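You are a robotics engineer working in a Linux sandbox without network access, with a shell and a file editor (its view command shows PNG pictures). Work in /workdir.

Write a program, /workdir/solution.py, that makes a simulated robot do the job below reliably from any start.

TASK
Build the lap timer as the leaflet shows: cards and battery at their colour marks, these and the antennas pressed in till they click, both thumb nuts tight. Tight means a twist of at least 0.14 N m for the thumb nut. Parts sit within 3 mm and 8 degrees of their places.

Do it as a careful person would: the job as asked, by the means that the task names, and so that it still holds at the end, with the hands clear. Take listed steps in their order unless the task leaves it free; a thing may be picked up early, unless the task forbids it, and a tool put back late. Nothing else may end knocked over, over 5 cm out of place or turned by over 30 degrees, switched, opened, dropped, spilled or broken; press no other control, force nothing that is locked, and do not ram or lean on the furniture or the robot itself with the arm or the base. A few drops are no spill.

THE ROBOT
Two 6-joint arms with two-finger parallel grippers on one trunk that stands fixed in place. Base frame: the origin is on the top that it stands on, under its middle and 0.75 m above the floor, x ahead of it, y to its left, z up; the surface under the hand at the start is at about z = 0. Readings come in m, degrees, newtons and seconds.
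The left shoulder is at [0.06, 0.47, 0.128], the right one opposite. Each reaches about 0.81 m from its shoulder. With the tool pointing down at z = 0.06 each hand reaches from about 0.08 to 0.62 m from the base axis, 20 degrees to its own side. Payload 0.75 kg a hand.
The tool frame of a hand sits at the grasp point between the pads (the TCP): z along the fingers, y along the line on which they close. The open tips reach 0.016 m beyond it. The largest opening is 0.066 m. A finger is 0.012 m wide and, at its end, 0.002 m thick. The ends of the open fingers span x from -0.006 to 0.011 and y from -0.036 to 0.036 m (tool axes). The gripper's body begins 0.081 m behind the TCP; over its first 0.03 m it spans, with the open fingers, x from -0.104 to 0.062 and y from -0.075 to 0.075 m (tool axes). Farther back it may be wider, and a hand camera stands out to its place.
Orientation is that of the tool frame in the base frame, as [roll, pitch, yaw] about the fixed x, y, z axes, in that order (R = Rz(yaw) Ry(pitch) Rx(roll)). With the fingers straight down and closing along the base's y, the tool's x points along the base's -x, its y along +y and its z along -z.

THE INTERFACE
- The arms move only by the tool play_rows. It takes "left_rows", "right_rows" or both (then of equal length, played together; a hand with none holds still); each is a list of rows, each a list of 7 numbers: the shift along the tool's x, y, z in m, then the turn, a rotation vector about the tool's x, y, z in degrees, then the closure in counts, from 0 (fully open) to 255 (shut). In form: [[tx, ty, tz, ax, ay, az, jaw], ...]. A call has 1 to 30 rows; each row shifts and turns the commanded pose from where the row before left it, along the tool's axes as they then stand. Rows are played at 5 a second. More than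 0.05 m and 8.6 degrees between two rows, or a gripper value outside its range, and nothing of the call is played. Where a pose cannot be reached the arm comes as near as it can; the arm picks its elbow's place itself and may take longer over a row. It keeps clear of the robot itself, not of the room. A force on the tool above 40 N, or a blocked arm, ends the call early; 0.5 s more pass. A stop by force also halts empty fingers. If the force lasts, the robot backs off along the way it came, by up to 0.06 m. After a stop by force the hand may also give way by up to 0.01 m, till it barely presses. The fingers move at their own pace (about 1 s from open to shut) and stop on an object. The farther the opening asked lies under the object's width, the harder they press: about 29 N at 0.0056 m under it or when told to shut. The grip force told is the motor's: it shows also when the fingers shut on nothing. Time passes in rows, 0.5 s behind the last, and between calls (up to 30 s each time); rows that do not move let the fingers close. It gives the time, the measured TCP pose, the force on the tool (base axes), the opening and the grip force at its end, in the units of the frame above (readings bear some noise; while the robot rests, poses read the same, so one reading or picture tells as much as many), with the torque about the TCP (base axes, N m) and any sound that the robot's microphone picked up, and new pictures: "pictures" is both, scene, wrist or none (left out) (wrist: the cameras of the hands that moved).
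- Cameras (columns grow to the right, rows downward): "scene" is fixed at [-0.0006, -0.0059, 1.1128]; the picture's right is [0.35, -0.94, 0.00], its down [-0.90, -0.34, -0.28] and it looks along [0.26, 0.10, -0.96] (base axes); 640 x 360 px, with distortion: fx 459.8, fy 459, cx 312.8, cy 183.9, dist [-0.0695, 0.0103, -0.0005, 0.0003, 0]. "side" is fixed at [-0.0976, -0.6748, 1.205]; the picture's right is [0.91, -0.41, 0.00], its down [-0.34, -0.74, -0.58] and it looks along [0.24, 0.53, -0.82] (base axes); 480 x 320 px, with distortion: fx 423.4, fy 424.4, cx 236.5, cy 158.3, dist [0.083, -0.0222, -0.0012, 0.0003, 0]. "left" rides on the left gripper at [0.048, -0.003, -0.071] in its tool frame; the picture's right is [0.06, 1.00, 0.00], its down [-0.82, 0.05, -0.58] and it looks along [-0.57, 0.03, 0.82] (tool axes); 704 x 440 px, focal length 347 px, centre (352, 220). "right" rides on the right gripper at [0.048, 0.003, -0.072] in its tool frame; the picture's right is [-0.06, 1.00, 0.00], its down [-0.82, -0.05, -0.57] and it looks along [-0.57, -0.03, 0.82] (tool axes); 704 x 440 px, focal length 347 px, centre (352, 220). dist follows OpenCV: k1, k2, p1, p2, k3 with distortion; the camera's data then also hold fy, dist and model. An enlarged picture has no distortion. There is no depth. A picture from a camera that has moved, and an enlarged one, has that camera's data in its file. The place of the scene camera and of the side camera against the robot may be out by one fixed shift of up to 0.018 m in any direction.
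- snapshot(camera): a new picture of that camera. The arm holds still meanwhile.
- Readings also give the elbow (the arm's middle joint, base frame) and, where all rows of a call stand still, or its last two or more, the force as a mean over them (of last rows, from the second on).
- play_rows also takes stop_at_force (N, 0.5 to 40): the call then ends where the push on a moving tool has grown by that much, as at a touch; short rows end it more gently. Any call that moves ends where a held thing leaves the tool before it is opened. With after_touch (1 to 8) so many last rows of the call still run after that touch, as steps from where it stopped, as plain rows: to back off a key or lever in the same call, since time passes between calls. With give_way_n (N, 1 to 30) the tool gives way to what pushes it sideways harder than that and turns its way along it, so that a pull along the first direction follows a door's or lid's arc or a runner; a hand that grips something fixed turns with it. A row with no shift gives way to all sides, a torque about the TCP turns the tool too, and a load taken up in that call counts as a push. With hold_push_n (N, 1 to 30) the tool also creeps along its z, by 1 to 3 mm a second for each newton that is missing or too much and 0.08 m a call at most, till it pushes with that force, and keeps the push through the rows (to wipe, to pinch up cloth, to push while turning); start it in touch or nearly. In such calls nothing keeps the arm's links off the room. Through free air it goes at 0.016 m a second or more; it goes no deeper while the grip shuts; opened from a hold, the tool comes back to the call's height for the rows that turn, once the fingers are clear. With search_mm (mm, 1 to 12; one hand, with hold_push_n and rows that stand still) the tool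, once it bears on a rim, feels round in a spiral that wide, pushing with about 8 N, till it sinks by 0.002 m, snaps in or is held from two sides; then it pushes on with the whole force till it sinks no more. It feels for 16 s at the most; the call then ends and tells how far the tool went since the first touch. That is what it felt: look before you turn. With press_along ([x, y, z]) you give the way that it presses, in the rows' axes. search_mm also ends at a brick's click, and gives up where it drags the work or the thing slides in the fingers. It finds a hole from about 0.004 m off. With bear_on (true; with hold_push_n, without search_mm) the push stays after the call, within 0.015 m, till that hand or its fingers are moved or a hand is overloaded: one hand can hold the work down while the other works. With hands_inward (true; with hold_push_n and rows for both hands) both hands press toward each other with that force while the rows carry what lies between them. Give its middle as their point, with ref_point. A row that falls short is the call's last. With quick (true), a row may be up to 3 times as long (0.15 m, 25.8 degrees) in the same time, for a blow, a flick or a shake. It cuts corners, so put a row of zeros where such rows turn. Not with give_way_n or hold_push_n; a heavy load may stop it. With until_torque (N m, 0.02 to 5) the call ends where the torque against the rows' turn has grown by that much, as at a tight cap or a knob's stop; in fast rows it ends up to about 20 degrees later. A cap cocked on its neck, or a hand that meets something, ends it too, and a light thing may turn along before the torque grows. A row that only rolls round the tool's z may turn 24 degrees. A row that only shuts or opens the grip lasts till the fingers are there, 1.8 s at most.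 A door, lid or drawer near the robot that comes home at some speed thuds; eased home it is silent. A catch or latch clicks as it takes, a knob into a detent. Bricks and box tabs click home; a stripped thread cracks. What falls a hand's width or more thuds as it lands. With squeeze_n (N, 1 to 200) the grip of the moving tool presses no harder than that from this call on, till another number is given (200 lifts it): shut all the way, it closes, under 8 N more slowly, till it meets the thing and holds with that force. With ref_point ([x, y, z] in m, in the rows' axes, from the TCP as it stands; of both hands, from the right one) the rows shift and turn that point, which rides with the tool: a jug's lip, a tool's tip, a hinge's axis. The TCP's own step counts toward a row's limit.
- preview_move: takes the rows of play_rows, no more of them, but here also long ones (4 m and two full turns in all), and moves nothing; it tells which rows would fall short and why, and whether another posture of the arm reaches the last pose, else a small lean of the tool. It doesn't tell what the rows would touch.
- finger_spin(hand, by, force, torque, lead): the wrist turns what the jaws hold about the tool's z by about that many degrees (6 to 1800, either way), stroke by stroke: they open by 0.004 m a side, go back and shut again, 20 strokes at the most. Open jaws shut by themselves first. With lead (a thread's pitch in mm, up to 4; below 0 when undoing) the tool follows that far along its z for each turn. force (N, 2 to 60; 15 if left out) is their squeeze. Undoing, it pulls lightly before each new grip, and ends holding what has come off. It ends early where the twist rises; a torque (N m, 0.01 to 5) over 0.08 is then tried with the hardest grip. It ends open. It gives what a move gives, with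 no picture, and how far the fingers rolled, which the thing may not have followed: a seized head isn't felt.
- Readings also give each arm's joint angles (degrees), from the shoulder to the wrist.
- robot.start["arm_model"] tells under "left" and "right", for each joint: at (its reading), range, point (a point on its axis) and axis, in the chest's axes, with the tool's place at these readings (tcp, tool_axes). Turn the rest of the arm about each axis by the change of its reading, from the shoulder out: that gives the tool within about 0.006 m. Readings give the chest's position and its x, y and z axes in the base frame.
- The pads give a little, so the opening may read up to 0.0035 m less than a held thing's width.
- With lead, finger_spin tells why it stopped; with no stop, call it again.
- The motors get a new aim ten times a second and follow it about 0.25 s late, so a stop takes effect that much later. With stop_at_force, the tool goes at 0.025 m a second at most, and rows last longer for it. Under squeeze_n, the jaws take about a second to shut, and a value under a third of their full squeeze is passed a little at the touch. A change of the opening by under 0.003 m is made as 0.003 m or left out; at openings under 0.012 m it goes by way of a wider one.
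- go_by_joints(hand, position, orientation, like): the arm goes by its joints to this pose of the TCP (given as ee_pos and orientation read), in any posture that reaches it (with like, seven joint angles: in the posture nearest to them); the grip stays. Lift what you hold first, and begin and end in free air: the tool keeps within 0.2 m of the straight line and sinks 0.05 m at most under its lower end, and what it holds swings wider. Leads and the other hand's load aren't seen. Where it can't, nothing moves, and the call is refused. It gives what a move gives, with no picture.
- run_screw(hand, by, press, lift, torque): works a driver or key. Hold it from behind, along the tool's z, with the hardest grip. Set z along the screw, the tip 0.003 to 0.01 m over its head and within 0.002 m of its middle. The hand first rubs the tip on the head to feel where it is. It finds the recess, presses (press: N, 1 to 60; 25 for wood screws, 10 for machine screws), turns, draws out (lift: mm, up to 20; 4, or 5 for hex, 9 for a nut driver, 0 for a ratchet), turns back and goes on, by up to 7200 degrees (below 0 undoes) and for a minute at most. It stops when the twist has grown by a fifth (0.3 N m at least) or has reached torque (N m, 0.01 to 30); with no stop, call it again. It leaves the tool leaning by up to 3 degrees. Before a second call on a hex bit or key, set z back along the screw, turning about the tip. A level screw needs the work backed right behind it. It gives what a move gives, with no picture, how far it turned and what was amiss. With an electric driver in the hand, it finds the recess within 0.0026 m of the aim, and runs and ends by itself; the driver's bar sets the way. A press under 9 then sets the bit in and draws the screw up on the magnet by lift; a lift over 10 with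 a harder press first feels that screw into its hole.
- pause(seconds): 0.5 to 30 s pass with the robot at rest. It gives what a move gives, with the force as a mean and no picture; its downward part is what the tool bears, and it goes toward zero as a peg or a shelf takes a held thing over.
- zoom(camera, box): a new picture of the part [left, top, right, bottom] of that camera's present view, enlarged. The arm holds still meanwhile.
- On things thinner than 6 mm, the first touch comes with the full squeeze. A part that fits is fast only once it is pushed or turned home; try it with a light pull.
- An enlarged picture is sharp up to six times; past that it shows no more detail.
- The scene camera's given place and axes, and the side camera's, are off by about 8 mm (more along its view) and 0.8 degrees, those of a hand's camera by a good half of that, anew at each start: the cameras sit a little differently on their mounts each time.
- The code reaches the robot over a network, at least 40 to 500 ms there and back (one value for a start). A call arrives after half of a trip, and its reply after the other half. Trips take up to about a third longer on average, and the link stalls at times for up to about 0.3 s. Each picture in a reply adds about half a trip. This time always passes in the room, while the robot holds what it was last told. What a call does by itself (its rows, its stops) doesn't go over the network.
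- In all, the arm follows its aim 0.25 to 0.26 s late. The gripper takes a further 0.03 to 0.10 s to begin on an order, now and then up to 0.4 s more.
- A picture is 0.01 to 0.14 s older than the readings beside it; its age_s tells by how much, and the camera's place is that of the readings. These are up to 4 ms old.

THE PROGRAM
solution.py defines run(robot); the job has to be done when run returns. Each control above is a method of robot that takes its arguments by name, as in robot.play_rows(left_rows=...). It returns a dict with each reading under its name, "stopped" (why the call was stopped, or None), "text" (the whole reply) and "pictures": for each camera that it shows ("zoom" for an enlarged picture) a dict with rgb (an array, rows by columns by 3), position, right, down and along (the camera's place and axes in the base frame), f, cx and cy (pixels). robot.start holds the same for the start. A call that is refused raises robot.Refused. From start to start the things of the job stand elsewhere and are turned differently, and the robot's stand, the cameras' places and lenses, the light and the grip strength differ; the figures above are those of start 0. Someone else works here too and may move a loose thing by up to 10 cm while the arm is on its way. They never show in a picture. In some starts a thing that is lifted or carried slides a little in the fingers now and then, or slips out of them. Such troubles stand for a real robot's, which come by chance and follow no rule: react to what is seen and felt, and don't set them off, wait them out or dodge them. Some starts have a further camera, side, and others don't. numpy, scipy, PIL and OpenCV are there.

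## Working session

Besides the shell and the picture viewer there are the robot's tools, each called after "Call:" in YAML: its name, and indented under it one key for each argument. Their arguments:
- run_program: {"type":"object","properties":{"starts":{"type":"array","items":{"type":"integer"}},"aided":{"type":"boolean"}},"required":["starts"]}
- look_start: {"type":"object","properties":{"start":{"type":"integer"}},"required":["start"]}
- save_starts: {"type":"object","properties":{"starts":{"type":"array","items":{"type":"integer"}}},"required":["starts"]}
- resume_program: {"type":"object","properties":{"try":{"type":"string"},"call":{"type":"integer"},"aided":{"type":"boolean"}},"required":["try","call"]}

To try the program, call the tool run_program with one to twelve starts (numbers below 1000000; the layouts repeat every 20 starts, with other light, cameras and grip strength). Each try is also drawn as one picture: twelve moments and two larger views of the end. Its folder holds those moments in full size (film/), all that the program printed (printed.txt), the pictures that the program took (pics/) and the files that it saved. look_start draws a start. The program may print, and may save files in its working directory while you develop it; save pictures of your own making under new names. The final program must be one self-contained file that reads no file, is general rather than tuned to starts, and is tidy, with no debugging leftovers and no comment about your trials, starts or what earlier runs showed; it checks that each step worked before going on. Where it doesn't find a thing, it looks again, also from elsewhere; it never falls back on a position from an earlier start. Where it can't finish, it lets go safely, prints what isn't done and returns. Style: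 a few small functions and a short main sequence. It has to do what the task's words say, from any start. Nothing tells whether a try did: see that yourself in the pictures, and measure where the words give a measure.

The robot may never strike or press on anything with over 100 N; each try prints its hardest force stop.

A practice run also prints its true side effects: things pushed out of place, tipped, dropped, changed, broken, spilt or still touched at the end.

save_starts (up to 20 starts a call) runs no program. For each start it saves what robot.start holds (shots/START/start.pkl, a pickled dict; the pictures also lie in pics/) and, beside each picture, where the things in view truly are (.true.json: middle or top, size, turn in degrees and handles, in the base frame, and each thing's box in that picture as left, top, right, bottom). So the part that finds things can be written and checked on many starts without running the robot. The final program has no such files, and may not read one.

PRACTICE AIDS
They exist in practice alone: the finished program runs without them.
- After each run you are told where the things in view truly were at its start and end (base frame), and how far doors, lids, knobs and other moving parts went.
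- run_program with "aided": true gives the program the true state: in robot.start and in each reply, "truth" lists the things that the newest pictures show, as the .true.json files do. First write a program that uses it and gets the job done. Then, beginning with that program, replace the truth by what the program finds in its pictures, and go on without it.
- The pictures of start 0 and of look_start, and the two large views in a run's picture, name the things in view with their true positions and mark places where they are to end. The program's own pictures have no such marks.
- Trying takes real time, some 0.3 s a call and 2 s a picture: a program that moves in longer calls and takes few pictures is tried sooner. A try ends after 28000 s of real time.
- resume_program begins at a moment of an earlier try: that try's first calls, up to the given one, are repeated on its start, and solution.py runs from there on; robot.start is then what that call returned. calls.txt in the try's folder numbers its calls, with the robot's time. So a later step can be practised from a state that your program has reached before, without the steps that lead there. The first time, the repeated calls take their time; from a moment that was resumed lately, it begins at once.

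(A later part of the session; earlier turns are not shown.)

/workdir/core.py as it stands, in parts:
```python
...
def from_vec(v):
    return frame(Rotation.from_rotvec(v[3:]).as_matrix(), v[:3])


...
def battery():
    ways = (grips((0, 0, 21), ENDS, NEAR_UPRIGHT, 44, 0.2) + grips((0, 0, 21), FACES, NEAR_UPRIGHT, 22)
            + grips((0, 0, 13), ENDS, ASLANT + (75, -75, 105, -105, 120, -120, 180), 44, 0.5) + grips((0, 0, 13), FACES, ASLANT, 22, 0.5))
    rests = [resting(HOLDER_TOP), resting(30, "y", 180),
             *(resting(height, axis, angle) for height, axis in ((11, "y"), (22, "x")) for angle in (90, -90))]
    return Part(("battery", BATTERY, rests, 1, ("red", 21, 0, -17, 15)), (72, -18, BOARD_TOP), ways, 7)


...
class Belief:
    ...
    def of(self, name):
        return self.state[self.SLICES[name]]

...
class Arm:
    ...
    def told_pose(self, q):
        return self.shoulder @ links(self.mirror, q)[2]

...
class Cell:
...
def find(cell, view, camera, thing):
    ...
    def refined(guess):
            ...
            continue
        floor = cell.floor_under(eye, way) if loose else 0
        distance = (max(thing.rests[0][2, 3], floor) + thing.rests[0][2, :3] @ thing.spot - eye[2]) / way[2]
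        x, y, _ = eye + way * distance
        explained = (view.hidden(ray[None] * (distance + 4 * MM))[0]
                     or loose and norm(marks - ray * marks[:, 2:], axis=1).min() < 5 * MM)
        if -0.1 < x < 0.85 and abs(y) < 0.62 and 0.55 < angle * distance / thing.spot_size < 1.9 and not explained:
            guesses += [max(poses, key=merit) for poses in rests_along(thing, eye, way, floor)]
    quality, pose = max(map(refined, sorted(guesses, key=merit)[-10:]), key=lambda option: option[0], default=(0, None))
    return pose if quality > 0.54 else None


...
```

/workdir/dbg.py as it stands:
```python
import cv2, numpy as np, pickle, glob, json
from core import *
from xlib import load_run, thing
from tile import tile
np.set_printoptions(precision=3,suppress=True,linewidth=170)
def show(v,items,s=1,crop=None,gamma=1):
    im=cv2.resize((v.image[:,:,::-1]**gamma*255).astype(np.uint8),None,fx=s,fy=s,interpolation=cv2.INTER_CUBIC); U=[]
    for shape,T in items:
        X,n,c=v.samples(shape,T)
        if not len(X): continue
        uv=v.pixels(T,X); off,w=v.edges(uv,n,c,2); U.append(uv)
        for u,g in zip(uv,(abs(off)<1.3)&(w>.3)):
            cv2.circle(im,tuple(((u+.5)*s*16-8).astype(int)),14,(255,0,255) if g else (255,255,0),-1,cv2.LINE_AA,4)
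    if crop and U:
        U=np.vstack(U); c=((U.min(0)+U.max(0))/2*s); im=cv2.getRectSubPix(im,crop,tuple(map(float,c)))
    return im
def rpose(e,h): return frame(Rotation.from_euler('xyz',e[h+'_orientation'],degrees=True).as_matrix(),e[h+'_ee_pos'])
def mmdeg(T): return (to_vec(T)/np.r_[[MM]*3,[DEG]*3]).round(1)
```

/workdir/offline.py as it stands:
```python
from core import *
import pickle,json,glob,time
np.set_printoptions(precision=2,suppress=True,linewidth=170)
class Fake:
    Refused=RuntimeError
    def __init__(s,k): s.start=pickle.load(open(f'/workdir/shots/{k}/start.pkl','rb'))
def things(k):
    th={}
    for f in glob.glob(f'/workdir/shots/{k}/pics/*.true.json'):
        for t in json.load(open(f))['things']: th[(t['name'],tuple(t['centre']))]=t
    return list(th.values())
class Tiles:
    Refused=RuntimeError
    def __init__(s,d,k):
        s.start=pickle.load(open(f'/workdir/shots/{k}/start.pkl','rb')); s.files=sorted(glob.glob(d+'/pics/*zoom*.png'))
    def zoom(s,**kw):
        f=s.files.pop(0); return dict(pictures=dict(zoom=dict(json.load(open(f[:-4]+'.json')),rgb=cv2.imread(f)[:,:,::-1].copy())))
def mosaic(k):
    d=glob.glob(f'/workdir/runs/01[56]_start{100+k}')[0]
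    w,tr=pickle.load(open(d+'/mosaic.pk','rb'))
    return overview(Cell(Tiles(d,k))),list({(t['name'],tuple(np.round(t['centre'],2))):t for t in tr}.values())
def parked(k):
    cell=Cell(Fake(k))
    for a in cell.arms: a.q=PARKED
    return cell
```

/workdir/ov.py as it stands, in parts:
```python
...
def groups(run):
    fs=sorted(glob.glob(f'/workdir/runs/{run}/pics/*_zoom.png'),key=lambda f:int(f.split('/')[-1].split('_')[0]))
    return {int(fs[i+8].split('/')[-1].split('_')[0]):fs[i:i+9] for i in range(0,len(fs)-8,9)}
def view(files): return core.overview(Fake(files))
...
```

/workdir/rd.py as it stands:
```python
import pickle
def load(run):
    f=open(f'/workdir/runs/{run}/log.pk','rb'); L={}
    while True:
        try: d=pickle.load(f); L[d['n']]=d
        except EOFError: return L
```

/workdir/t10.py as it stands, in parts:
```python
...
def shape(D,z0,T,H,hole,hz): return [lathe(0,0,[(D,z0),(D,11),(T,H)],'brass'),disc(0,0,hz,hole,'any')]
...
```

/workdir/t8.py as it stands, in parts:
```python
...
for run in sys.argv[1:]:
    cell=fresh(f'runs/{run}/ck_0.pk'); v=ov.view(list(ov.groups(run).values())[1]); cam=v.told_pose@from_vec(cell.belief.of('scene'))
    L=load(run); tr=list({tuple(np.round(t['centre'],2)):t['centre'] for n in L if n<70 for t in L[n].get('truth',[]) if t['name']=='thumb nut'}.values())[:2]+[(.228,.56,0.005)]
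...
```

```bash
cd /workdir && cat src/9_actions.py; cat dev.py; cat devrun.py; cat build.py
```

```text
# ---------------------------------------------------------------- actions

SEARCH = np.array([(0, 0), (0, 0), (0, 1), (0, -1), (1, 0), (-1, 0), (1, 1), (-1, -1), (1, -1), (-1, 1)]) * 1.8 * MM
SIDESTEPS = np.array([shift(r * np.cos(a), r * np.sin(a), z) for r in (0.035, 0.06, 0.09) for z in (0, 0.04)
                      for a in np.arange(12) * np.pi / 6])
NUT_OPENING, NUT_GRIP_HEIGHT = 30 * MM, 18.5 * MM
SNUG, TIGHT, HARDEST_TWIST = 0.08, 0.145, 0.25


def way_out(T):
    """Up and back from a tool pose, in the plane of the pads."""
    way = UP - T[:3, 2]
    return unit(way - T[:3, 1] * (way @ T[:3, 1]))


def holds(arm, grip):
    return -4 * MM < arm.opening - grip.width < 1.5 * MM


def close_in(cell, arm, grip, way):
    """Brings the open hand round the part in work, looking as it goes, and shuts it."""
    def backed(distance):
        return arm.backed(arm.solve(cell.belief.part() @ grip.tool), distance, way)

    arm.grip(grip.opening)
    cell.travel(arm, backed(55 * MM))
    planned = cell.belief.part()
    cell.see_work(arm, cell.look(arm))
    if norm((cell.belief.part() - planned)[:3, 3]) > 25 * MM:
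        raise Failed(f"the {cell.work.name} has moved")
    approach = Approach(arm, backed(26 * MM) - backed(0))
    approach.settle(arm.pose(backed(26 * MM)), 2 * MM, 2)
    cell.see_work(arm, cell.look(arm))
    if approach.settle(cell.belief.part() @ grip.tool, 1.2 * MM, 3) > 3.5 * MM:
        grip.cost += 1
        raise Failed(f"the hand did not get round the {cell.work.name}")
    arm.grip(0)
    if not holds(arm, grip):
        arm.grip(grip.opening)
        arm.move(backed(30 * MM))
        raise Failed(f"the fingers missed the {cell.work.name}")
    cell.belief.hand_to(arm, grip)
    cell.grip = grip


def let_go(cell, arm, way):
    arm.relax()
    arm.grip(cell.grip.opening)
    arm.move(arm.backed(arm.q, 35 * MM, way))


def grasp(cell, arm, grip, pose):
    cell.grip = grip
    cell.park(cell.other(arm))
    cell.belief.follow(pose, spread([5, 5, 0.5], [0.7, 0.7, 5]))
    close_in(cell, arm, grip, way_out(pose @ grip.tool))
    cell.work.pose = None


def take(cell, arm, grip, pose):
    grasp(cell, arm, grip, pose)
    arm.move(arm.backed(arm.q, 20 * MM))
    arm.move(arm.backed(arm.q, 35 * MM))


def hand_over(cell, giver, grip, spin):
    belief, taker, old = cell.belief, cell.other(giver), cell.grip
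    cell.travel(giver, Planner(cell, cell.work).meeting(giver, belief.held(), spin @ grip.tool))
    giver.relax()
    cell.see_work(giver, cell.look(giver))
    belief.after = belief.after @ spin
    close_in(cell, taker, grip, -(belief.part() @ grip.tool)[:3, 2])
    taker.relax()
    giver.grip(old.opening)
    giver.move(giver.backed(giver.q, 60 * MM, -giver.pose()[:3, 2]))
    belief.loosen("part", spread([1.2, 0.1, 1.2], [0.2, 3, 0.2]))
    cell.park(giver)


def release(cell, arm):
    """Lets go of the part where it stands, draws back, and returns the pose in which it is then seen."""
    cell.belief.drop()
    let_go(cell, arm, way_out(arm.pose()))
    cell.see_work(arm, cell.look(arm))
    return cell.belief.part()


def set_down(cell, arm, spot):
    cell.travel(arm, arm.backed(arm.solve(spot @ inv(cell.belief.held())), 25 * MM))
    cell.see_work(arm, cell.look(arm))
    arm.move(arm.solve(shift(z=-2 * MM) @ spot @ inv(cell.belief.held())))
    release(cell, arm)
    cell.work.pose = spot


def lay_down(cell, arm):
    """Puts the held part on an open place of the table: upright if that can be, else tilted as it is."""
    planner = Planner(cell, cell.work)
    for axes in (np.eye(3), cell.belief.part()[:3, :3]):
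        spots = planner.free_spots(axes)
        clearance = planner.room.gaps(carry(spots, cell.work.balls))[1:].min(0)
        costs = planner.effort(arm, cell.present_grip(), spots) + 4 * ramp(clearance, 80 * MM, 0)
        if np.isfinite(costs).any():
            return set_down(cell, arm, spots[costs.argmin()])
    raise Failed(f"there is no place to put the {cell.work.name} down")


def sidesteps(cell, arm, lookout):
    """Postures close to a lookout from which the base shows, the best first."""
    q = arm.solve(SIDESTEPS @ arm.pose(lookout))
    q = q[in_range(q)]
    q = q[Room(cell, cell.work).gaps(load_balls(cell, arm, q)).min(0) > 12 * MM]
    shown = np.array([min(cell.showing(arm, p), 150) for p in q])
    steps = norm((arm.pose(q) - arm.pose(lookout))[:, :3, 3], axis=1)
    return [q[k] for k in np.argsort(-shown / (0.1 + steps)) if shown[k] >= 30]


def size_up(cell, arm, lookout):
    """Looks at the held part and the base from a posture; if too little of the base shows there, from close by."""
    def look_from(q):
        cell.travel(arm, q)
        view = cell.look(arm)
        cell.see_work(arm, view)
        return view

    if cell.showing(arm, lookout) > 40 and cell.see_base(arm, look_from(lookout)):
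        return
    others = sidesteps(cell, arm, lookout)
    if not others:
        cell.grip.cost += 10
        raise Failed("there is no view of the base")
    if not any(cell.see_base(arm, look_from(q)) for q in others[:3]):
        raise Failed("the base is not where it was")
    look_from(lookout)


def pressed_home(cell, approach, goal):
    """Presses ever harder till the part clicks; it stops if the part stays on the rim or twists in the fingers."""
    part, foot, places = cell.work, cell.belief.held()[:3, 3], []
    for force in range(8, 37, 4):
        approach.press(goal, foot, force)
        places.append(cell.belief.part()[:3, 3] - UP * part.seat[2, 3])
        height, moved = places[-1][2], places[-1] - places[0]
        if "snap" in cell.heard:
            return True
        if height < -6 * MM:
            raise Failed(f"the {part.name} sinks beside its place")
        if norm(moved[:2]) > 3 * MM:
            break
        if force >= 20 and height > part.rim - 2.5 * MM and moved[2] > -1.5 * MM:
            cell.belief.touch(part.seat[2, 3] + part.rim)
            break
    return False


def lowered_on(cell, approach, goal):
    """Bears down lightly; if the part sinks past the tips of the studs, it is lowered all the way."""
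    arm, part = approach.arm, cell.work
    approach.press(goal, cell.belief.held()[:3, 3], 4)
    if cell.belief.part()[2, 3] > part.seat[2, 3] + part.rim - 1.8 * MM:
        cell.belief.touch(part.seat[2, 3] + part.rim)
        return False
    arm.move(arm.solve(shift(z=-part.rim) @ arm.pose()))
    return True


def feel_stud(cell, approach, goal):
    """Rests the nut's face on the stud's tip, to learn the height from which it has to sink."""
    part = cell.work
    approach.press(goal, cell.belief.held()[:3, 3], 4)
    if cell.belief.part()[2, 3] > part.seat[2, 3] + part.rim - 4 * MM:
        cell.belief.touch(part.seat[2, 3] + part.rim)
    return False


def insert(cell, arm, spin):
    """Lowers the held part on its place, feels for the way in, and presses it home."""
    belief, part = cell.belief, cell.work

    def tool(height, x=0, y=0):
        return belief.base() @ shift(x, y, height) @ part.seat @ spin @ inv(belief.held())

    cell.park(cell.other(arm))
    cell.heard = ""
    approach = Approach(arm, arm.backed(arm.solve(tool(part.rim)), part.hover + 2 * MM) - arm.solve(tool(part.rim)))
    probes = [(feel_stud, spin[:2, 1] * 5.5 * MM)] * part.slack
    for probe, (x, y) in probes + [(pressed_home if part.clicks else lowered_on, offset) for offset in SEARCH]:
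        size_up(cell, arm, arm.backed(arm.solve(tool(part.rim + part.hover)), 15 * MM))
        approach.settle(tool(part.rim + 5 * MM, x, y), 0.7 * MM, 3)
        approach.land(tool(part.rim - 2 * MM, x, y))
        if probe(cell, approach, tool(part.rim - 2 * MM, x, y)):
            break
        arm.relax()
        arm.move(arm.backed(arm.q, part.hover))
    else:
        cell.grip.cost += 10
        raise Failed(f"the {part.name} does not go in")
    if part.clicks:
        belief.drop()
        let_go(cell, arm, way_out(arm.pose()))
    else:
        miss = to_vec(inv(belief.base() @ part.seat @ spin) @ release(cell, arm))
        if norm(miss[:2]) > 4 * MM or miss[2] > 8 * MM:
            raise Failed(f"the {part.name} is not in its place")
    part.placed = True


def turning_post(cell, seat):
    """The cost, the arm and its rolls at the start and end of a stroke, for the arm with most room to turn a nut."""
    options, room, rolls = [(np.inf, None, 0, 0)], Room(cell, cell.work), np.arange(-160, 161, 5) * DEG
    for arm in cell.arms:
        q = np.tile(arm.solve(seat @ shift(z=30 * MM) @ DOWN), (len(rolls), 1))
        q[:, 5] = rolls * arm.mirror
        clear = np.isfinite(strain(q)) & (room.gaps(arm.balls(q, NUT_OPENING)).min(0) > 12 * MM)
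        for run in np.split(np.arange(len(rolls)), np.flatnonzero(np.diff(clear)) + 1):
            if clear[run[0]] and len(run) > 20:
                options.append((np.median(strain(q[run])) + 60 / len(run) + norm(q[0, 1]), arm, *q[run[[0, -1]], 5]))
    return min(options, key=lambda option: option[0])


def make_room(cell):
    """Slides the base by its cover to a little way from its first place, so that a hand gets room to turn the nut."""
    nut, cover, base = cell.work, cell.cover, cell.belief.base()
    others, plate = Room(cell, None, with_base=False), box_balls(*extent(BASE[:1]))
    steps = SIDESTEPS[:12] @ shift(*(cell.base_home - base)[:3, 3])
    steps = [step for step in steps if others.gaps(carry(step @ base, plate))[1:].min() > 5 * MM]
    costs = [turning_post(cell, step @ base @ nut.seat)[0] for step in steps]
    if np.isfinite(min(costs, default=np.inf)):
        cell.work, cover.pose = cover, base @ cover.seat
        arm, grip, pose = Planner(cell, cover).first_hold()
        grasp(cell, arm, grip, pose)
        cell.belief.drop()
        cell.work = nut
        arm.drag(steps[np.argmin(costs)] @ arm.pose())
        let_go(cell, arm, way_out(arm.pose()))
        survey(cell)
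    if not turning_post(cell, cell.place_of(nut))[1]:
        raise Failed(f"no hand has room to turn the {nut.name}")


def stand_over(cell, arm, roll):
    """The posture with the wrist's axis on that of the nut in work and the finger tips just above the cover."""
    x, y, _ = cell.belief.part()[:3, 3]
    return np.r_[arm.solve(shift(x, y, cell.work.seat[2, 3] + NUT_GRIP_HEIGHT) @ DOWN)[:5], roll]


def stroke(cell, arm, roll, rows, limit, off_axis=0):
    """Comes down on the nut, grips and rolls the wrist, and rises again; tells whether the twist grew to the limit."""
    arm.move(arm.backed(stand_over(cell, arm, roll), 22 * MM))
    cell.belief.loosen("part", spread([1.5, 1.5, 0.7], 0.1))
    cell.see_work(arm, cell.look(arm))
    q = stand_over(cell, arm, roll)
    if Approach(arm, arm.backed(q, 18 * MM) - q).settle(arm.pose(q) @ shift(-off_axis), 1.1 * MM, 3) > 6 * MM:
        raise Failed(f"the hand did not get round the {cell.work.name}")
    arm.relax()
    arm.grip(0)
    if not holds(arm, cell.work.grips[0]):
        raise Failed(f"the fingers missed the {cell.work.name}")
    stop = arm.play([[0, 0, 0, 0, 0, angle] for angle in rows], until_torque=limit)["stopped"]
    arm.relax()
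    arm.grip(NUT_OPENING)
    arm.move(arm.backed(arm.q, 22 * MM))
    return "torque" in (stop or "")


def tighten(cell):
    """Runs the nut down till it is snug, twists it with the middle of the pads till it is tight, and adds a margin."""
    _, arm, first, last = turning_post(cell, cell.place_of(cell.work))
    if not arm:
        return make_room(cell)
    cell.belief.follow(cell.place_of(cell.work) @ shift(z=3 * MM), spread([3, 3, 2], 0.5))
    cell.park(cell.other(arm))
    arm.grip(NUT_OPENING)
    cell.travel(arm, arm.backed(stand_over(cell, arm, first), 22 * MM))
    long, short = [20] * round(abs(last - first) / DEG / 20 - 0.4), [4] * 10
    for _ in range(11 * 18 // len(long)):
        if stroke(cell, arm, first, long, SNUG) and stroke(cell, arm, first, short, TIGHT, PAD[0]):
            for _ in range(3):
                stroke(cell, arm, first, short, HARDEST_TWIST, PAD[0])
            cell.work.slack = False
            return
    raise Failed(f"the {cell.work.name} does not get tight")
"""development shim: logging, overlays, checkpoints"""
import sys,os,pickle,time,traceback,json
sys.path.insert(0,'/workdir')
import core
from core import *
from dbg import show,mmdeg
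class S: txt=None; n=0; k=0; t=0; truth={}; last=None; pics=True; cell=None
def say(*a): print(f'{S.n:4d}',*a,file=S.txt)
def r1(v): return ' '.join('%.1f'%x for x in np.ravel(v))
_call=Cell.call
def call(s,control,**kw):
    S.n+=1
    try: r=_call(s,control,**kw)
    except Failed as e: S.n-=1; say('note refused' if 'found no way' in str(e) else 'REFUSED '+control+str(e)[:300]); raise
    if 'time' in r: S.t=r['time']; S.last=r
    for t in r.get('truth',[]): S.truth.setdefault(t['name'],{})[S.n,len(S.truth.get(t['name'],{}))]=t
    d={k:v for k,v in r.items() if k!='pictures'}; d.update(call=control,kw=kw,n=S.n); pickle.dump(d,S.pk); S.pk.flush()
    if 'until_torque' in kw:
        a=[a for a in s.arms if a.name+'_rows' in kw][0]; say('   twist Tz',r[a.name+'_torque'][2],'w',r[a.name+'_gripper_width'],r[a.name+'_grip_force'],'nut at',r1((inv(a.pose())@s.belief.part())[:3,3]/MM))
    if r.get('stopped') or r.get('heard'): say('  !',control,r.get('stopped') or '',r.get('heard') or '')
    return r
Cell.call=call
_learn=Belief.learn
def learn(s,view,shape,fn,name=None,*a,**kw):
    fits=[]; bf=view.best_fit
    args=[]
    def spy(*a): args.append(a); fits.append(bf(*a)); return fits[-1]
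    view.best_fit=spy; g=fn(); ok=_learn(s,view,shape,fn,name,*a,**kw); del view.best_fit
    T=fn(); f=min(fits,key=lambda f:norm(to_vec(inv(T)@f.pose)*[1,1,1,.02,.02,.02]))
    tag='base' if shape[0] is BASE[0] else 'fingers' if not isinstance(shape[0],Solid) else 'cover' if shape is COVER else 'part'
    say(f'   see {tag} {f.hits}/{f.count}',"" if ok else "BAD",'J%d'%(f is not fits[0]) if len(fits)>1 else '',r1(mmdeg(inv(g)@f.pose)),'| res',r1(mmdeg(inv(T)@f.pose)))
    if S.pics and view.image.shape[1]<1000: cv2.imwrite(f'd{S.n:04d}_{tag}.jpg',show(view,[(shape,f.pose)],1.5),[1,80])
    if view.image.shape[1]<1000 and (f.share<.62 or f is not fits[0]): pickle.dump((np.uint8(view.image*255+.5),view.focal,view.centre,view.blockers,args),open(f'f{S.n:04d}_{tag}.pk','wb'))
    return ok
Belief.learn=learn
def wrap(name,describe=lambda *a:''):
    f=getattr(core,name)
    def g(*a,**k):
        say(f't{S.t:.0f}',name.upper(),describe(*a)); return f(*a,**k)
    setattr(core,name,g)
def gr(T): return f'tilt{np.arccos(min(1,-T[2,2]))/DEG:.0f}'
wrap('take',lambda c,a,g,p:f'{c.work.name} {a.name} w{g.width/MM:.0f} {gr(p@g.tool)} at {r1(p[:3,3]/MM)}')
for n in ('lay_down','hand_over','set_down','insert','calibrate','tighten','stand_back','make_room','give_up'):
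    if hasattr(core,n): wrap(n)
_survey=core.survey
def survey(cell):
    say(f't{S.t:.0f} SURVEY'); _survey(cell)
    say('  base',r1(cell.belief.of('base')/[MM,MM,DEG]),'|',' '.join(f"{p.name[:2]}{'' if P[2,2]>.9 else '_'}({P[0,3]/MM:.0f},{P[1,3]/MM:.0f})" for p,P in cell.known(None) if not p.placed),'missing',[p.name for p in cell.missing()])
core.survey=survey
_over=core.overview
def overview(cell):
    v=_over(cell); cv2.imwrite(f'd{S.n:04d}_over.jpg',(v.image[:,:,::-1]*255).astype(np.uint8),[1,80]); return v
core.overview=overview
def where(cell):
    b=cell.belief; P=inv(b.base()@cell.work.seat)@b.part(); return r1(P[:3,3]/MM)+' tilt %.1f'%(np.arccos(min(1,P[2,2]))/DEG)
_land=Approach.land
def land(s,T):
    _land(s,T); say('   land',r1((s.arm.pose()-T)[:3,3]/MM))
Approach.land=land
_press=Approach.press
def press(s,T,point,force):
    _press(s,T,point,force); say('   press',force,where(s.arm.cell),'F',r1(S.last[s.arm.name+'_contact_force']))
Approach.press=press
_grip=Arm.grip
def grip(s,o,*a,**k):
    _grip(s,o,*a,**k)
    if not o: say('   shut %.1f'%(s.opening/MM))
Arm.grip=grip
_release=core.release
def release(cell,arm):
    P=_release(cell,arm); say('   released',where(cell)); return P
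core.release=release
_tighten=core.tighten
def tighten(cell):
    checkpoint(cell,'n%d'%cell.parts.index(cell.work)); _tighten(cell)
core.tighten=tighten
def nuts():
    return [(t['centre'],t['yaw']) for t in S.last.get('truth',[]) if t['name'] in('timer base','thumb nut') and t['centre'][2]>.02]
_stroke=core.stroke
def stroke(cell,arm,roll,rows,limit,*a):
    r=_stroke(cell,arm,roll,rows,limit,*a)
    say('  stroke',limit,'turned %.0f of %d'%(abs(arm.q[5]-roll)/DEG,sum(rows)),r); return r
core.stroke=stroke
_see_work=Cell.see_work
def see_work(s,arm,view):
    _see_work(s,arm,view)
    if s.work.placed and s.work.slack: say('   nut',where(s),nuts())
Cell.see_work=see_work
def checkpoint(cell,tag):
    r=cell.robot; cell.robot=None; pickle.dump((cell,S.n,S.t),open(f'ck_{tag}.pk','wb')); cell.robot=r; say(f't{S.t:.0f} CHECKPOINT',tag)
_fit=core.fit
def fit(cell,part):
    if not part.done(): checkpoint(cell,cell.parts.index(part))
    if cell.parts.index(part)>=S.stop: raise KeyboardInterrupt
    _fit(cell,part)
core.fit=fit
_Failed=Failed.__init__ #
def finit(s,*a): _Failed(s,*a); 'found no way' in str(a) or say('FAILED',*[str(x)[:200] for x in a])
Failed.__init__=finit
def begin(stop=99,pics=True):
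    S.txt=open('log.txt','w',buffering=1); S.pk=open('log.pk','wb'); S.stop=stop; S.pics=pics
def restore(robot,path):
    cell,S.n,S.t=pickle.load(open('/workdir/runs/'+path,'rb')); cell.robot=robot
    fresh=Cell.__new__(Cell); 
    for p,f in zip(cell.parts,[*map(card, CARD_SLOTS), battery(), cover(), *map(nut, range(2)), *map(antenna, range(4))]):
        p.__dict__.update({n:x for n,x in f.__dict__.items() if n not in('pose','placed','slack','shape')}); p.shape=f.shape
    for a in cell.arms:
        if not hasattr(a,'lens'): a.lens=View(pickle.load(open('/workdir/shots/0/start.pkl','rb'))['pictures'][a.name])
    cell.base_home=getattr(cell,'base_home',cell.belief.base()); cell.leaflet.shape=LEAFLET; cell.scene_size=(360,640)
    say('resumed at',S.t,robot.start['time']); return cell
def guarded(f,*a):
    try: f(*a)
    except KeyboardInterrupt: say('STOP')
    except Failed as e: say('GAVE UP',e)
    except Exception: traceback.print_exc(file=S.txt)
    say(f't{S.t:.0f} END')
import sys; sys.path.insert(0,'/workdir')
import dev,core
def run(robot):
    dev.begin(); dev.guarded(core.run,robot)
import glob,sys
def source(): return '\n\n'.join(open(f).read().strip('\n')+'\n' for f in sorted(glob.glob('/workdir/src/*.py')))
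if __name__=='__main__':
    open('/workdir/core.py','w').write(source())
    if 'final' in sys.argv: open('/workdir/solution.py','w').write(source())
```

```bash
cd /workdir
grep -nE "SURVEY|FAILED|TAKE|base .*\|.*missing" runs/034_start262/log.txt | sed 's/note refused//g' | tail -30 | cut -c1-260; ls runs/034_start262/*over*; cat sv.py; cat t5.py
```

```text
152: 375 t494 SURVEY
154: 386   base 291.2 -29.9 -35.9 | le_(492,-62) ba(223,147) co(486,316) th(243,-238) th(319,-357) an(396,-203) an(408,-249) an(419,-296) an(431,-342) missing []
155: 386 t498 TAKE battery left w44 tilt30 at 223.3 146.6 14.0
157: 390 FAILED the battery is not where it was
159: 393 t527 SURVEY
161: 404   base 291.2 -30.0 -35.9 | le_(492,-62) ba(223,147) co(486,316) th(243,-238) th(319,-357) an(396,-203) an(408,-249) an(419,-296) an(431,-342) missing []
162: 404 t530 TAKE battery left w44 tilt30 at 223.3 146.6 14.0
164: 408 FAILED the battery is not where it was
166: 411 t565 SURVEY
168: 422   base 291.2 -30.0 -35.9 | le_(492,-62) ba(223,147) co(486,316) th(243,-238) th(319,-357) an(396,-203) an(408,-249) an(419,-296) an(431,-342) missing []
169: 422 t569 TAKE battery left w44 tilt30 at 223.3 146.7 14.0
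171: 426 FAILED the battery is not where it was
173: 429 t603 SURVEY
175: 440   base 291.2 -30.0 -35.9 | le_(492,-62) ba(223,147) co(486,316) th(243,-238) th(319,-357) an(396,-203) an(408,-250) an(419,-296) an(431,-342) missing []
176: 440 t607 TAKE battery left w44 tilt15 at 223.3 146.7 14.0
178: 443 FAILED the battery is not where it was
180: 446 t641 SURVEY
182: 456   base 291.2 -30.0 -35.9 | le_(492,-62) ba(223,147) co(486,316) th(243,-238) th(319,-357) an(396,-203) an(408,-250) an(419,-296) an(431,-342) missing []
183: 456 t643 TAKE battery left w44 tilt15 at 223.3 146.8 14.0
185: 460 FAILED the battery is not where it was
187: 463 t677 SURVEY
189: 473   base 291.2 -30.0 -35.9 | le_(492,-62) ba(223,147) co(486,316) th(243,-238) th(319,-357) an(396,-203) an(408,-250) an(419,-296) an(431,-342) missing []
190: 473 t680 TAKE battery left w44 tilt30 at 223.3 146.9 14.0
192: 477 FAILED the battery is not where it was
194: 480 t719 SURVEY
196: 491   base 291.2 -30.0 -35.9 | le_(492,-62) ba(223,147) co(486,316) th(243,-238) th(319,-357) an(396,-203) an(408,-250) an(419,-296) an(431,-342) missing []
197: 491 t723 TAKE battery left w22 tilt45 at 223.3 146.8 14.0
199: 495 FAILED the battery has moved
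202: 498 t764 SURVEY
204: 509   base 291.3 -29.5 -35.9 | le_(492,-62) ba(223,147) co(487,317) th(243,-238) th(319,-356) an(396,-203) an(408,-249) an(420,-295) an(431,-342) missing []
runs/034_start262/d0013_over.jpg
runs/034_start262/d0060_over.jpg
runs/034_start262/d0088_over.jpg
runs/034_start262/d0152_over.jpg
runs/034_start262/d0281_over.jpg
runs/034_start262/d0290_over.jpg
runs/034_start262/d0299_over.jpg
runs/034_start262/d0308_over.jpg
runs/034_start262/d0386_over.jpg
runs/034_start262/d0404_over.jpg
runs/034_start262/d0422_over.jpg
runs/034_start262/d0440_over.jpg
runs/034_start262/d0456_over.jpg
runs/034_start262/d0473_over.jpg
runs/034_start262/d0491_over.jpg
runs/034_start262/d0509_over.jpg
"""sv.py RUN kind [a b]: surveyed places of one kind of part beside the truth, with takes and failures"""
import sys,re,numpy as np
from rd import load
L=load(sys.argv[1]); kind=sys.argv[2]; a,b=(int(x) for x in sys.argv[3:5]) if len(sys.argv)>3 else (0,9999); last=None
key={'an':'antenna','th':'thumb nut','ba':'timer battery'}.get(kind,'receiver card')
for l in open(f'runs/{sys.argv[1]}/log.txt'):
    w=l.split()
    if not(w and w[0].isdigit() and a<=int(w[0])<=b): continue
    if '| le' in l or ('|' in w and 'missing' in w):
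        n=int(w[0]); tr={}
        for k in range(max(n-14,1),n+1):
            for t in L[k].get('truth',[]):
                if t['name']==key and t['centre'][2]<.1 and (t['tilt']>5 or kind=='ba'): tr[tuple(np.round(t['centre'],2))]=t
        s=' '.join(x for x in w if x.startswith(kind) and '(' in x)+' TRUE '+' '.join('(%d,%d,%d t%d y%d)'%(*np.array(t['centre'])*1000,t['tilt'],t['yaw']) for t in tr.values())
        print(w[0],s)
    elif w[1] in('FAILED',) or 'BAD' in l: print('   ',' '.join(w[:9])[:70])
    elif len(w)>2 and w[2] in('TAKE','HAND_OVER','LAY_DOWN','SET_DOWN','INSERT'): print('   ',w[0],' '.join(w[2:]))
"""cache surveyed cells"""
from offline import *
import sys,core
for k in map(int,sys.argv[1:]):
    v,tr=mosaic(k); cell=parked(k); t0=time.time()
    core.overview=lambda c:v
    b=[t for t in tr if t['name']=='timer base'][0]
    survey(cell)
    d=[b['centre'][0]-cell.belief.of('base')[0],b['centre'][1]-cell.belief.of('base')[1]]
    cell.belief.restart('base',[*b['centre'][:2],b['yaw']*DEG],BASE_CREEP*0)
    cell.belief.learn(v,BASE,lambda:inv(v.told_pose@from_vec(cell.belief.of('scene')))@cell.belief.base())
    survey(cell); out=[]
    for th in cell.parts:
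        c=apply(th.pose,(th.low+th.high)/2); nm=th.name.split()[-1] if 'card' in th.name else th.name.rstrip(' 1234')
        out.append(min([norm(c-t['centre']) for t in tr if nm in t['name'] and 'holder' not in t['name']]+[9])/MM)
    print(k,f'{time.time()-t0:.0f}s',np.array(d)/MM,np.round(out),flush=True)
    cell.robot=None; pickle.dump(cell,open(f'v/cell{k}.pk','wb'))
```

```bash
cd /workdir && python3 sv.py 034_start262 ba | head -12; python3 - <<'E'
import cv2,numpy as np
a=cv2.imread('runs/034_start262/d0386_over.jpg'); print(a.shape)
b=cv2.imread('runs/034_start262/d0390_part.jpg')
h=a[560:860,480:900]; h=cv2.resize(h,None,fx=2.2,fy=2.2,interpolation=cv2.INTER_CUBIC)
b=cv2.resize(b,(int(b.shape[1]*h.shape[0]/b.shape[0]),h.shape[0]))
cv2.imwrite('v/a.png',np.hstack([h,b]))
E
cat offline.py; cat ov.py
```

```text
13 ba(215,136) TRUE (213,152,11 t90 y75)
60 ba(222,149) TRUE (213,152,11 t90 y75)
    75 FAILED INJECTED DROP
88 ba(223,148) TRUE (213,152,11 t90 y75)
    88 TAKE red card left w34 tilt0 at 328.1 233.2 14.0
    102 INSERT
    139 FAILED INJECTED DROP
152 ba(223,147) TRUE (213,152,11 t90 y75)
    152 TAKE yellow card left w34 tilt0 at 314.9 292.7 18.5
    166 HAND_OVER
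    195 INSERT
    213 TAKE blue card left w34 tilt0 at 326.6 196.9 14.0
(1080, 1920, 3)
from core import *
import pickle,json,glob,time
np.set_printoptions(precision=2,suppress=True,linewidth=170)
class Fake:
    Refused=RuntimeError
    def __init__(s,k): s.start=pickle.load(open(f'/workdir/shots/{k}/start.pkl','rb'))
def things(k):
    th={}
    for f in glob.glob(f'/workdir/shots/{k}/pics/*.true.json'):
        for t in json.load(open(f))['things']: th[(t['name'],tuple(t['centre']))]=t
    return list(th.values())
class Tiles:
    Refused=RuntimeError
    def __init__(s,d,k):
        s.start=pickle.load(open(f'/workdir/shots/{k}/start.pkl','rb')); s.files=sorted(glob.glob(d+'/pics/*zoom*.png'))
    def zoom(s,**kw):
        f=s.files.pop(0); return dict(pictures=dict(zoom=dict(json.load(open(f[:-4]+'.json')),rgb=cv2.imread(f)[:,:,::-1].copy())))
def mosaic(k):
    d=glob.glob(f'/workdir/runs/01[56]_start{100+k}')[0]
    w,tr=pickle.load(open(d+'/mosaic.pk','rb'))
    return overview(Cell(Tiles(d,k))),list({(t['name'],tuple(np.round(t['centre'],2))):t for t in tr}.values())
def parked(k):
    cell=Cell(Fake(k))
    for a in cell.arms: a.q=PARKED
    return cell
"""overviews of a run rebuilt from its pictures: views(run) -> {call: View}"""
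import glob,json,re,cv2,numpy as np,core
def pic(path):
    d=json.load(open(path[:-4]+'.json')); d['rgb']=cv2.imread(path)[:,:,::-1].copy(); return d
class Fake:
    scene_size=(360,640)
    def __init__(s,files): s.files=iter(files)
    def call(s,*a,**k): return {'pictures':{'zoom':pic(next(s.files))}}
def groups(run):
    fs=sorted(glob.glob(f'/workdir/runs/{run}/pics/*_zoom.png'),key=lambda f:int(f.split('/')[-1].split('_')[0]))
    return {int(fs[i+8].split('/')[-1].split('_')[0]):fs[i:i+9] for i in range(0,len(fs)-8,9)}
def view(files): return core.overview(Fake(files))
def files(run,L):
    """call number -> picture file"""
    fs=sorted([f for f in glob.glob(f'/workdir/runs/{run}/pics/*.png') if not f.split('/')[-1].startswith('000_')],key=lambda f:int(f.split('/')[-1].split('_')[0]))
    ns=[n for n in L if L[n]['call']=='zoom' or L[n]['kw'].get('pictures')]
    assert len(ns)==len(fs),(len(ns),len(fs)); return dict(zip(ns,fs))
```

View /workdir/v/a.png

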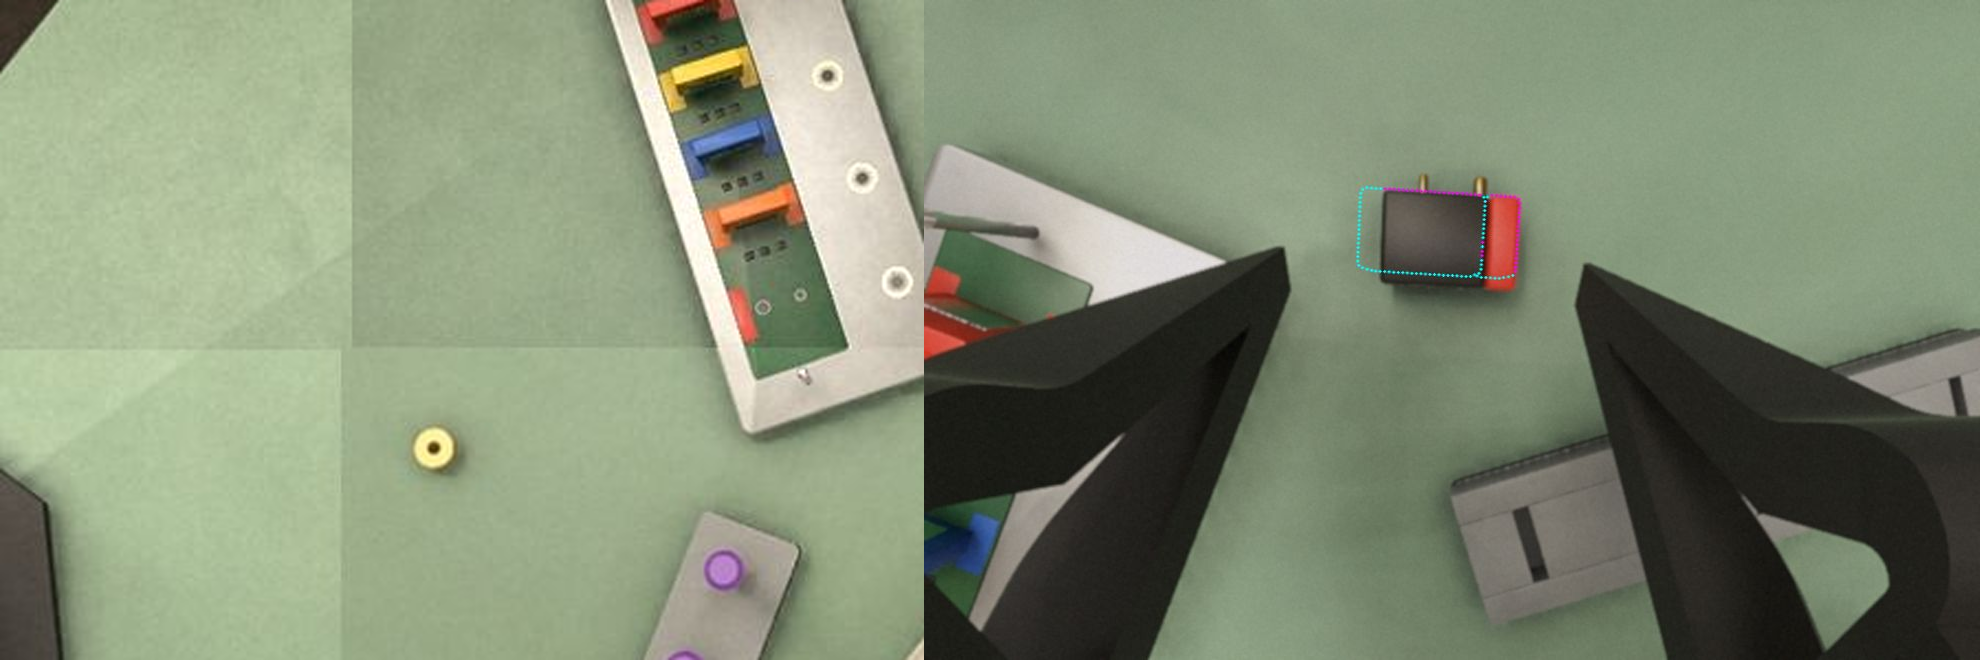

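```bash
cd /workdir && ls runs | tr '\n' ' ' | cut -c1-2500; cat rd.py; cat > t19.py <<'E'
"""battery rests: quality per rest in the post-calibration overview of each run"""
import sys,glob,pickle,inspect,os,numpy as np,core,ov
from core import *
from rd import load
src=inspect.getsource(core.find).replace("    quality, pose = max(map(refined","    return [refined(g) for g in sorted(guesses,key=merit)[-10:]]\n    quality, pose = max(map(refined")
ns=dict(core.__dict__); exec(src,ns); find2=ns['find']
for run in sorted(os.path.basename(p) for pat in sys.argv[1:] for p in glob.glob('runs/'+pat)):
    try:
        g=ov.groups(run); ks=sorted(g)
        cell,n,t=pickle.load(open(f'runs/{run}/ck_0.pk','rb'))
    except Exception as e: print(run,'skip'); continue
    v=ov.view(g[ks[1]]); L=load(run)
    tr=[t for k in range(1,n+1) for t in L[k].get('truth',[]) if t['name']=='timer battery'][-1]
    b=cell.parts[4]; new=battery(); cell.parts[4]=new; cell.decoys=[]
    cam=v.told_pose@from_vec(cell.belief.of('scene'))
    r=find2(cell,v,cam,new); best={}
    for q,P in r:
        key=tuple(np.round(P[2,:3]).astype(int)); best[key]=max(best.get(key,-9),q)
    print(run,'true tilt %d'%tr['tilt'],np.round(np.array(tr['centre'])*1000),' '.join('%s:%.2f'%(''.join('0+-'[i] for i in k),q) for k,q in sorted(best.items(),key=lambda kv:-kv[1])),flush=True)
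E
(OMP_NUM_THREADS=1 python3 t19.py '028*' '031*' > v/t19a.txt 2>&1 &) ; OMP_NUM_THREADS=1 python3 t19.py '032*' '034*' > v/t19b.txt 2>&1; sleep 5; cat v/t19a.txt v/t19b.txt
```

```text
002_start18 003_start0 004_start0 005_start0 005_start3 006_start18 007_start0 008_start0 009_start0 010_start0 010_start20 010_start40 011_start0 011_start20 012_start0 012_start20 012_start40 012_start60 013_start0 013_start20 014_start3 015_start100 015_start101 015_start102 015_start103 015_start104 015_start105 015_start106 015_start107 015_start108 015_start109 016_start110 016_start111 016_start112 016_start113 016_start114 016_start115 016_start116 016_start117 016_start118 016_start119 017_start0 017_start3 018_start0 018_start3 019_start0 020_start0 021_start0 022_start0 023_start0 024_start0 025_start0 026_start0 027_start0 028_start201 028_start202 028_start203 028_start204 028_start205 028_start209 028_start212 028_start213 028_start214 028_start219 029_start209 030_start209 031_start224 031_start226 031_start227 031_start228 031_start229 031_start230 031_start231 031_start232 031_start233 031_start239 032_start240 032_start244 032_start247 032_start250 032_start252 032_start253 032_start255 032_start256 032_start257 032_start258 033_start18 034_start260 034_start261 034_start262 034_start263 034_start265 034_start266 034_start269 034_start272 034_start277 034_start278 
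import pickle
def load(run):
    f=open(f'/workdir/runs/{run}/log.pk','rb'); L={}
    while True:
        try: d=pickle.load(f); L[d['n']]=d
        except EOFError: return L
028_start201 true tilt 90 [232.  19.  11.] +00:1.06 00+:0.89 -00:0.81 00-:0.67 0-0:0.50 0+0:0.27
028_start202 true tilt 90 [213. 152.  11.] +00:0.80 -00:0.64 00+:0.57 00-:0.41 0-0:0.39 0+0:0.16
028_start203 true tilt 90 [192. 219.  11.] +00:0.97 -00:0.81 00+:0.63 00-:0.46 0-0:0.40 0+0:0.22
028_start204 true tilt 90 [284.  28.  11.] +00:0.76 00+:0.71 -00:0.54 00-:0.51 0-0:0.33
028_start205 true tilt 90 [ 39. 131.  11.] +00:1.08 -00:0.80 00+:0.72 00-:0.57 0-0:0.53
028_start209 true tilt 90 [170. -14.  11.] +00:0.99 -00:0.78 00+:0.64 00-:0.48 0-0:0.39
028_start212 true tilt 90 [144.  35.  11.] +00:1.00 00+:0.87 -00:0.83 00-:0.66 0-0:0.34
028_start213 true tilt 90 [266. 169.  11.] +00:1.03 -00:0.80 00+:0.66 00-:0.48 0-0:0.35 0+0:0.24
028_start214 true tilt 90 [272.  56.  11.] +00:0.95 -00:0.77 00+:0.77 00-:0.58 0-0:0.45 0+0:0.38
028_start219 true tilt 90 [152. -66.  11.] +00:1.11 -00:0.91 00+:0.77 00-:0.56 0-0:0.45
031_start224 true tilt 90 [284.  28.  11.] +00:0.96 -00:0.82 00+:0.81 00-:0.62 0-0:0.42 0+0:0.27
031_start226 true tilt 90 [262.  86.  11.] +00:0.85 00+:0.73 -00:0.69 00-:0.54 0+0:0.48 0-0:0.43
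031_start227 true tilt 90 [212. 166.  11.] +00:0.90 00+:0.74 -00:0.72 00-:0.57 0-0:0.48 0+0:0.27
031_start228 true tilt 90 [248. 195.  11.] +00:1.14 -00:0.90 00+:0.72 00-:0.55 0-0:0.43 0+0:0.19
031_start229 true tilt 90 [170. -14.  11.] +00:0.91 -00:0.75 00+:0.67 00-:0.48 0-0:0.45
031_start230 true tilt 90 [333.  47.  11.] +00:0.90 00+:0.76 -00:0.68 00-:0.50 0-0:0.48
031_start231 true tilt 90 [284.  71.  11.] +00:0.93 00+:0.76 -00:0.68 00-:0.55 0-0:0.49 0+0:0.16
032_start240 true tilt 90 [203. 129.  11.] +00:0.86 00+:0.71 -00:0.67 00-:0.54 0-0:0.50
032_start244 true tilt 90 [284.  28.  11.] +00:1.01 -00:0.77 00+:0.72 00-:0.51 0-0:0.43 0+0:0.29
032_start247 true tilt 90 [212. 166.  11.] +00:0.98 -00:0.78 00+:0.68 00-:0.52 0-0:0.49 0+0:0.39
032_start250 true tilt 90 [333.  47.  11.] +00:0.96 00+:0.89 -00:0.70 00-:0.63 0-0:0.52 0+0:0.20
032_start252 true tilt 90 [144.  35.  11.] +00:0.93 -00:0.71 00+:0.71 00-:0.47 0-0:0.45
032_start253 true tilt 90 [266. 169.  11.] +00:0.94 -00:0.73 00+:0.70 00-:0.51 0-0:0.45 0+0:0.34
032_start255 true tilt 90 [341.  75.  11.] +00:0.97 -00:0.75 00+:0.71 0-0:0.52 00-:0.46 0+0:0.39
032_start256 true tilt 90 [88. 91. 11.] +00:0.88 00+:0.86 -00:0.70 00-:0.62 0-0:0.52
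032_start257 true tilt 0 [194. 233.  26.] 00+:0.96 00-:0.72 -00:0.60 +00:0.56 0-0:0.51 0+0:0.23
032_start258 true tilt 90 [ 42. -80.  11.] +00:0.81 00+:0.58 -00:0.58 00-:0.45 0-0:0.45 0+0:0.44
034_start260 true tilt 90 [203. 129.  11.] +00:1.05 00+:0.98 -00:0.82 00-:0.73 0-0:0.45 0+0:0.25
034_start261 skip
034_start262 true tilt 90 [213. 152.  11.] 00+:0.84 +00:0.80 00-:0.64 -00:0.59 0-0:0.45 0+0:0.20
034_start263 skip
034_start265 skip
034_start266 true tilt 90 [262.  86.  11.] +00:1.09 -00:0.91 00+:0.77 00-:0.58 0+0:0.48 0-0:0.42
034_start269 skip
034_start272 true tilt 90 [144.  35.  11.] +00:0.75 00+:0.66 -00:0.59 00-:0.48 0-0:0.42
034_start277 skip
034_start278 true tilt 90 [ 42. -80.  11.] +00:0.99 00+:0.75 -00:0.75 00-:0.53 0+0:0.38 0-0:0.37
```

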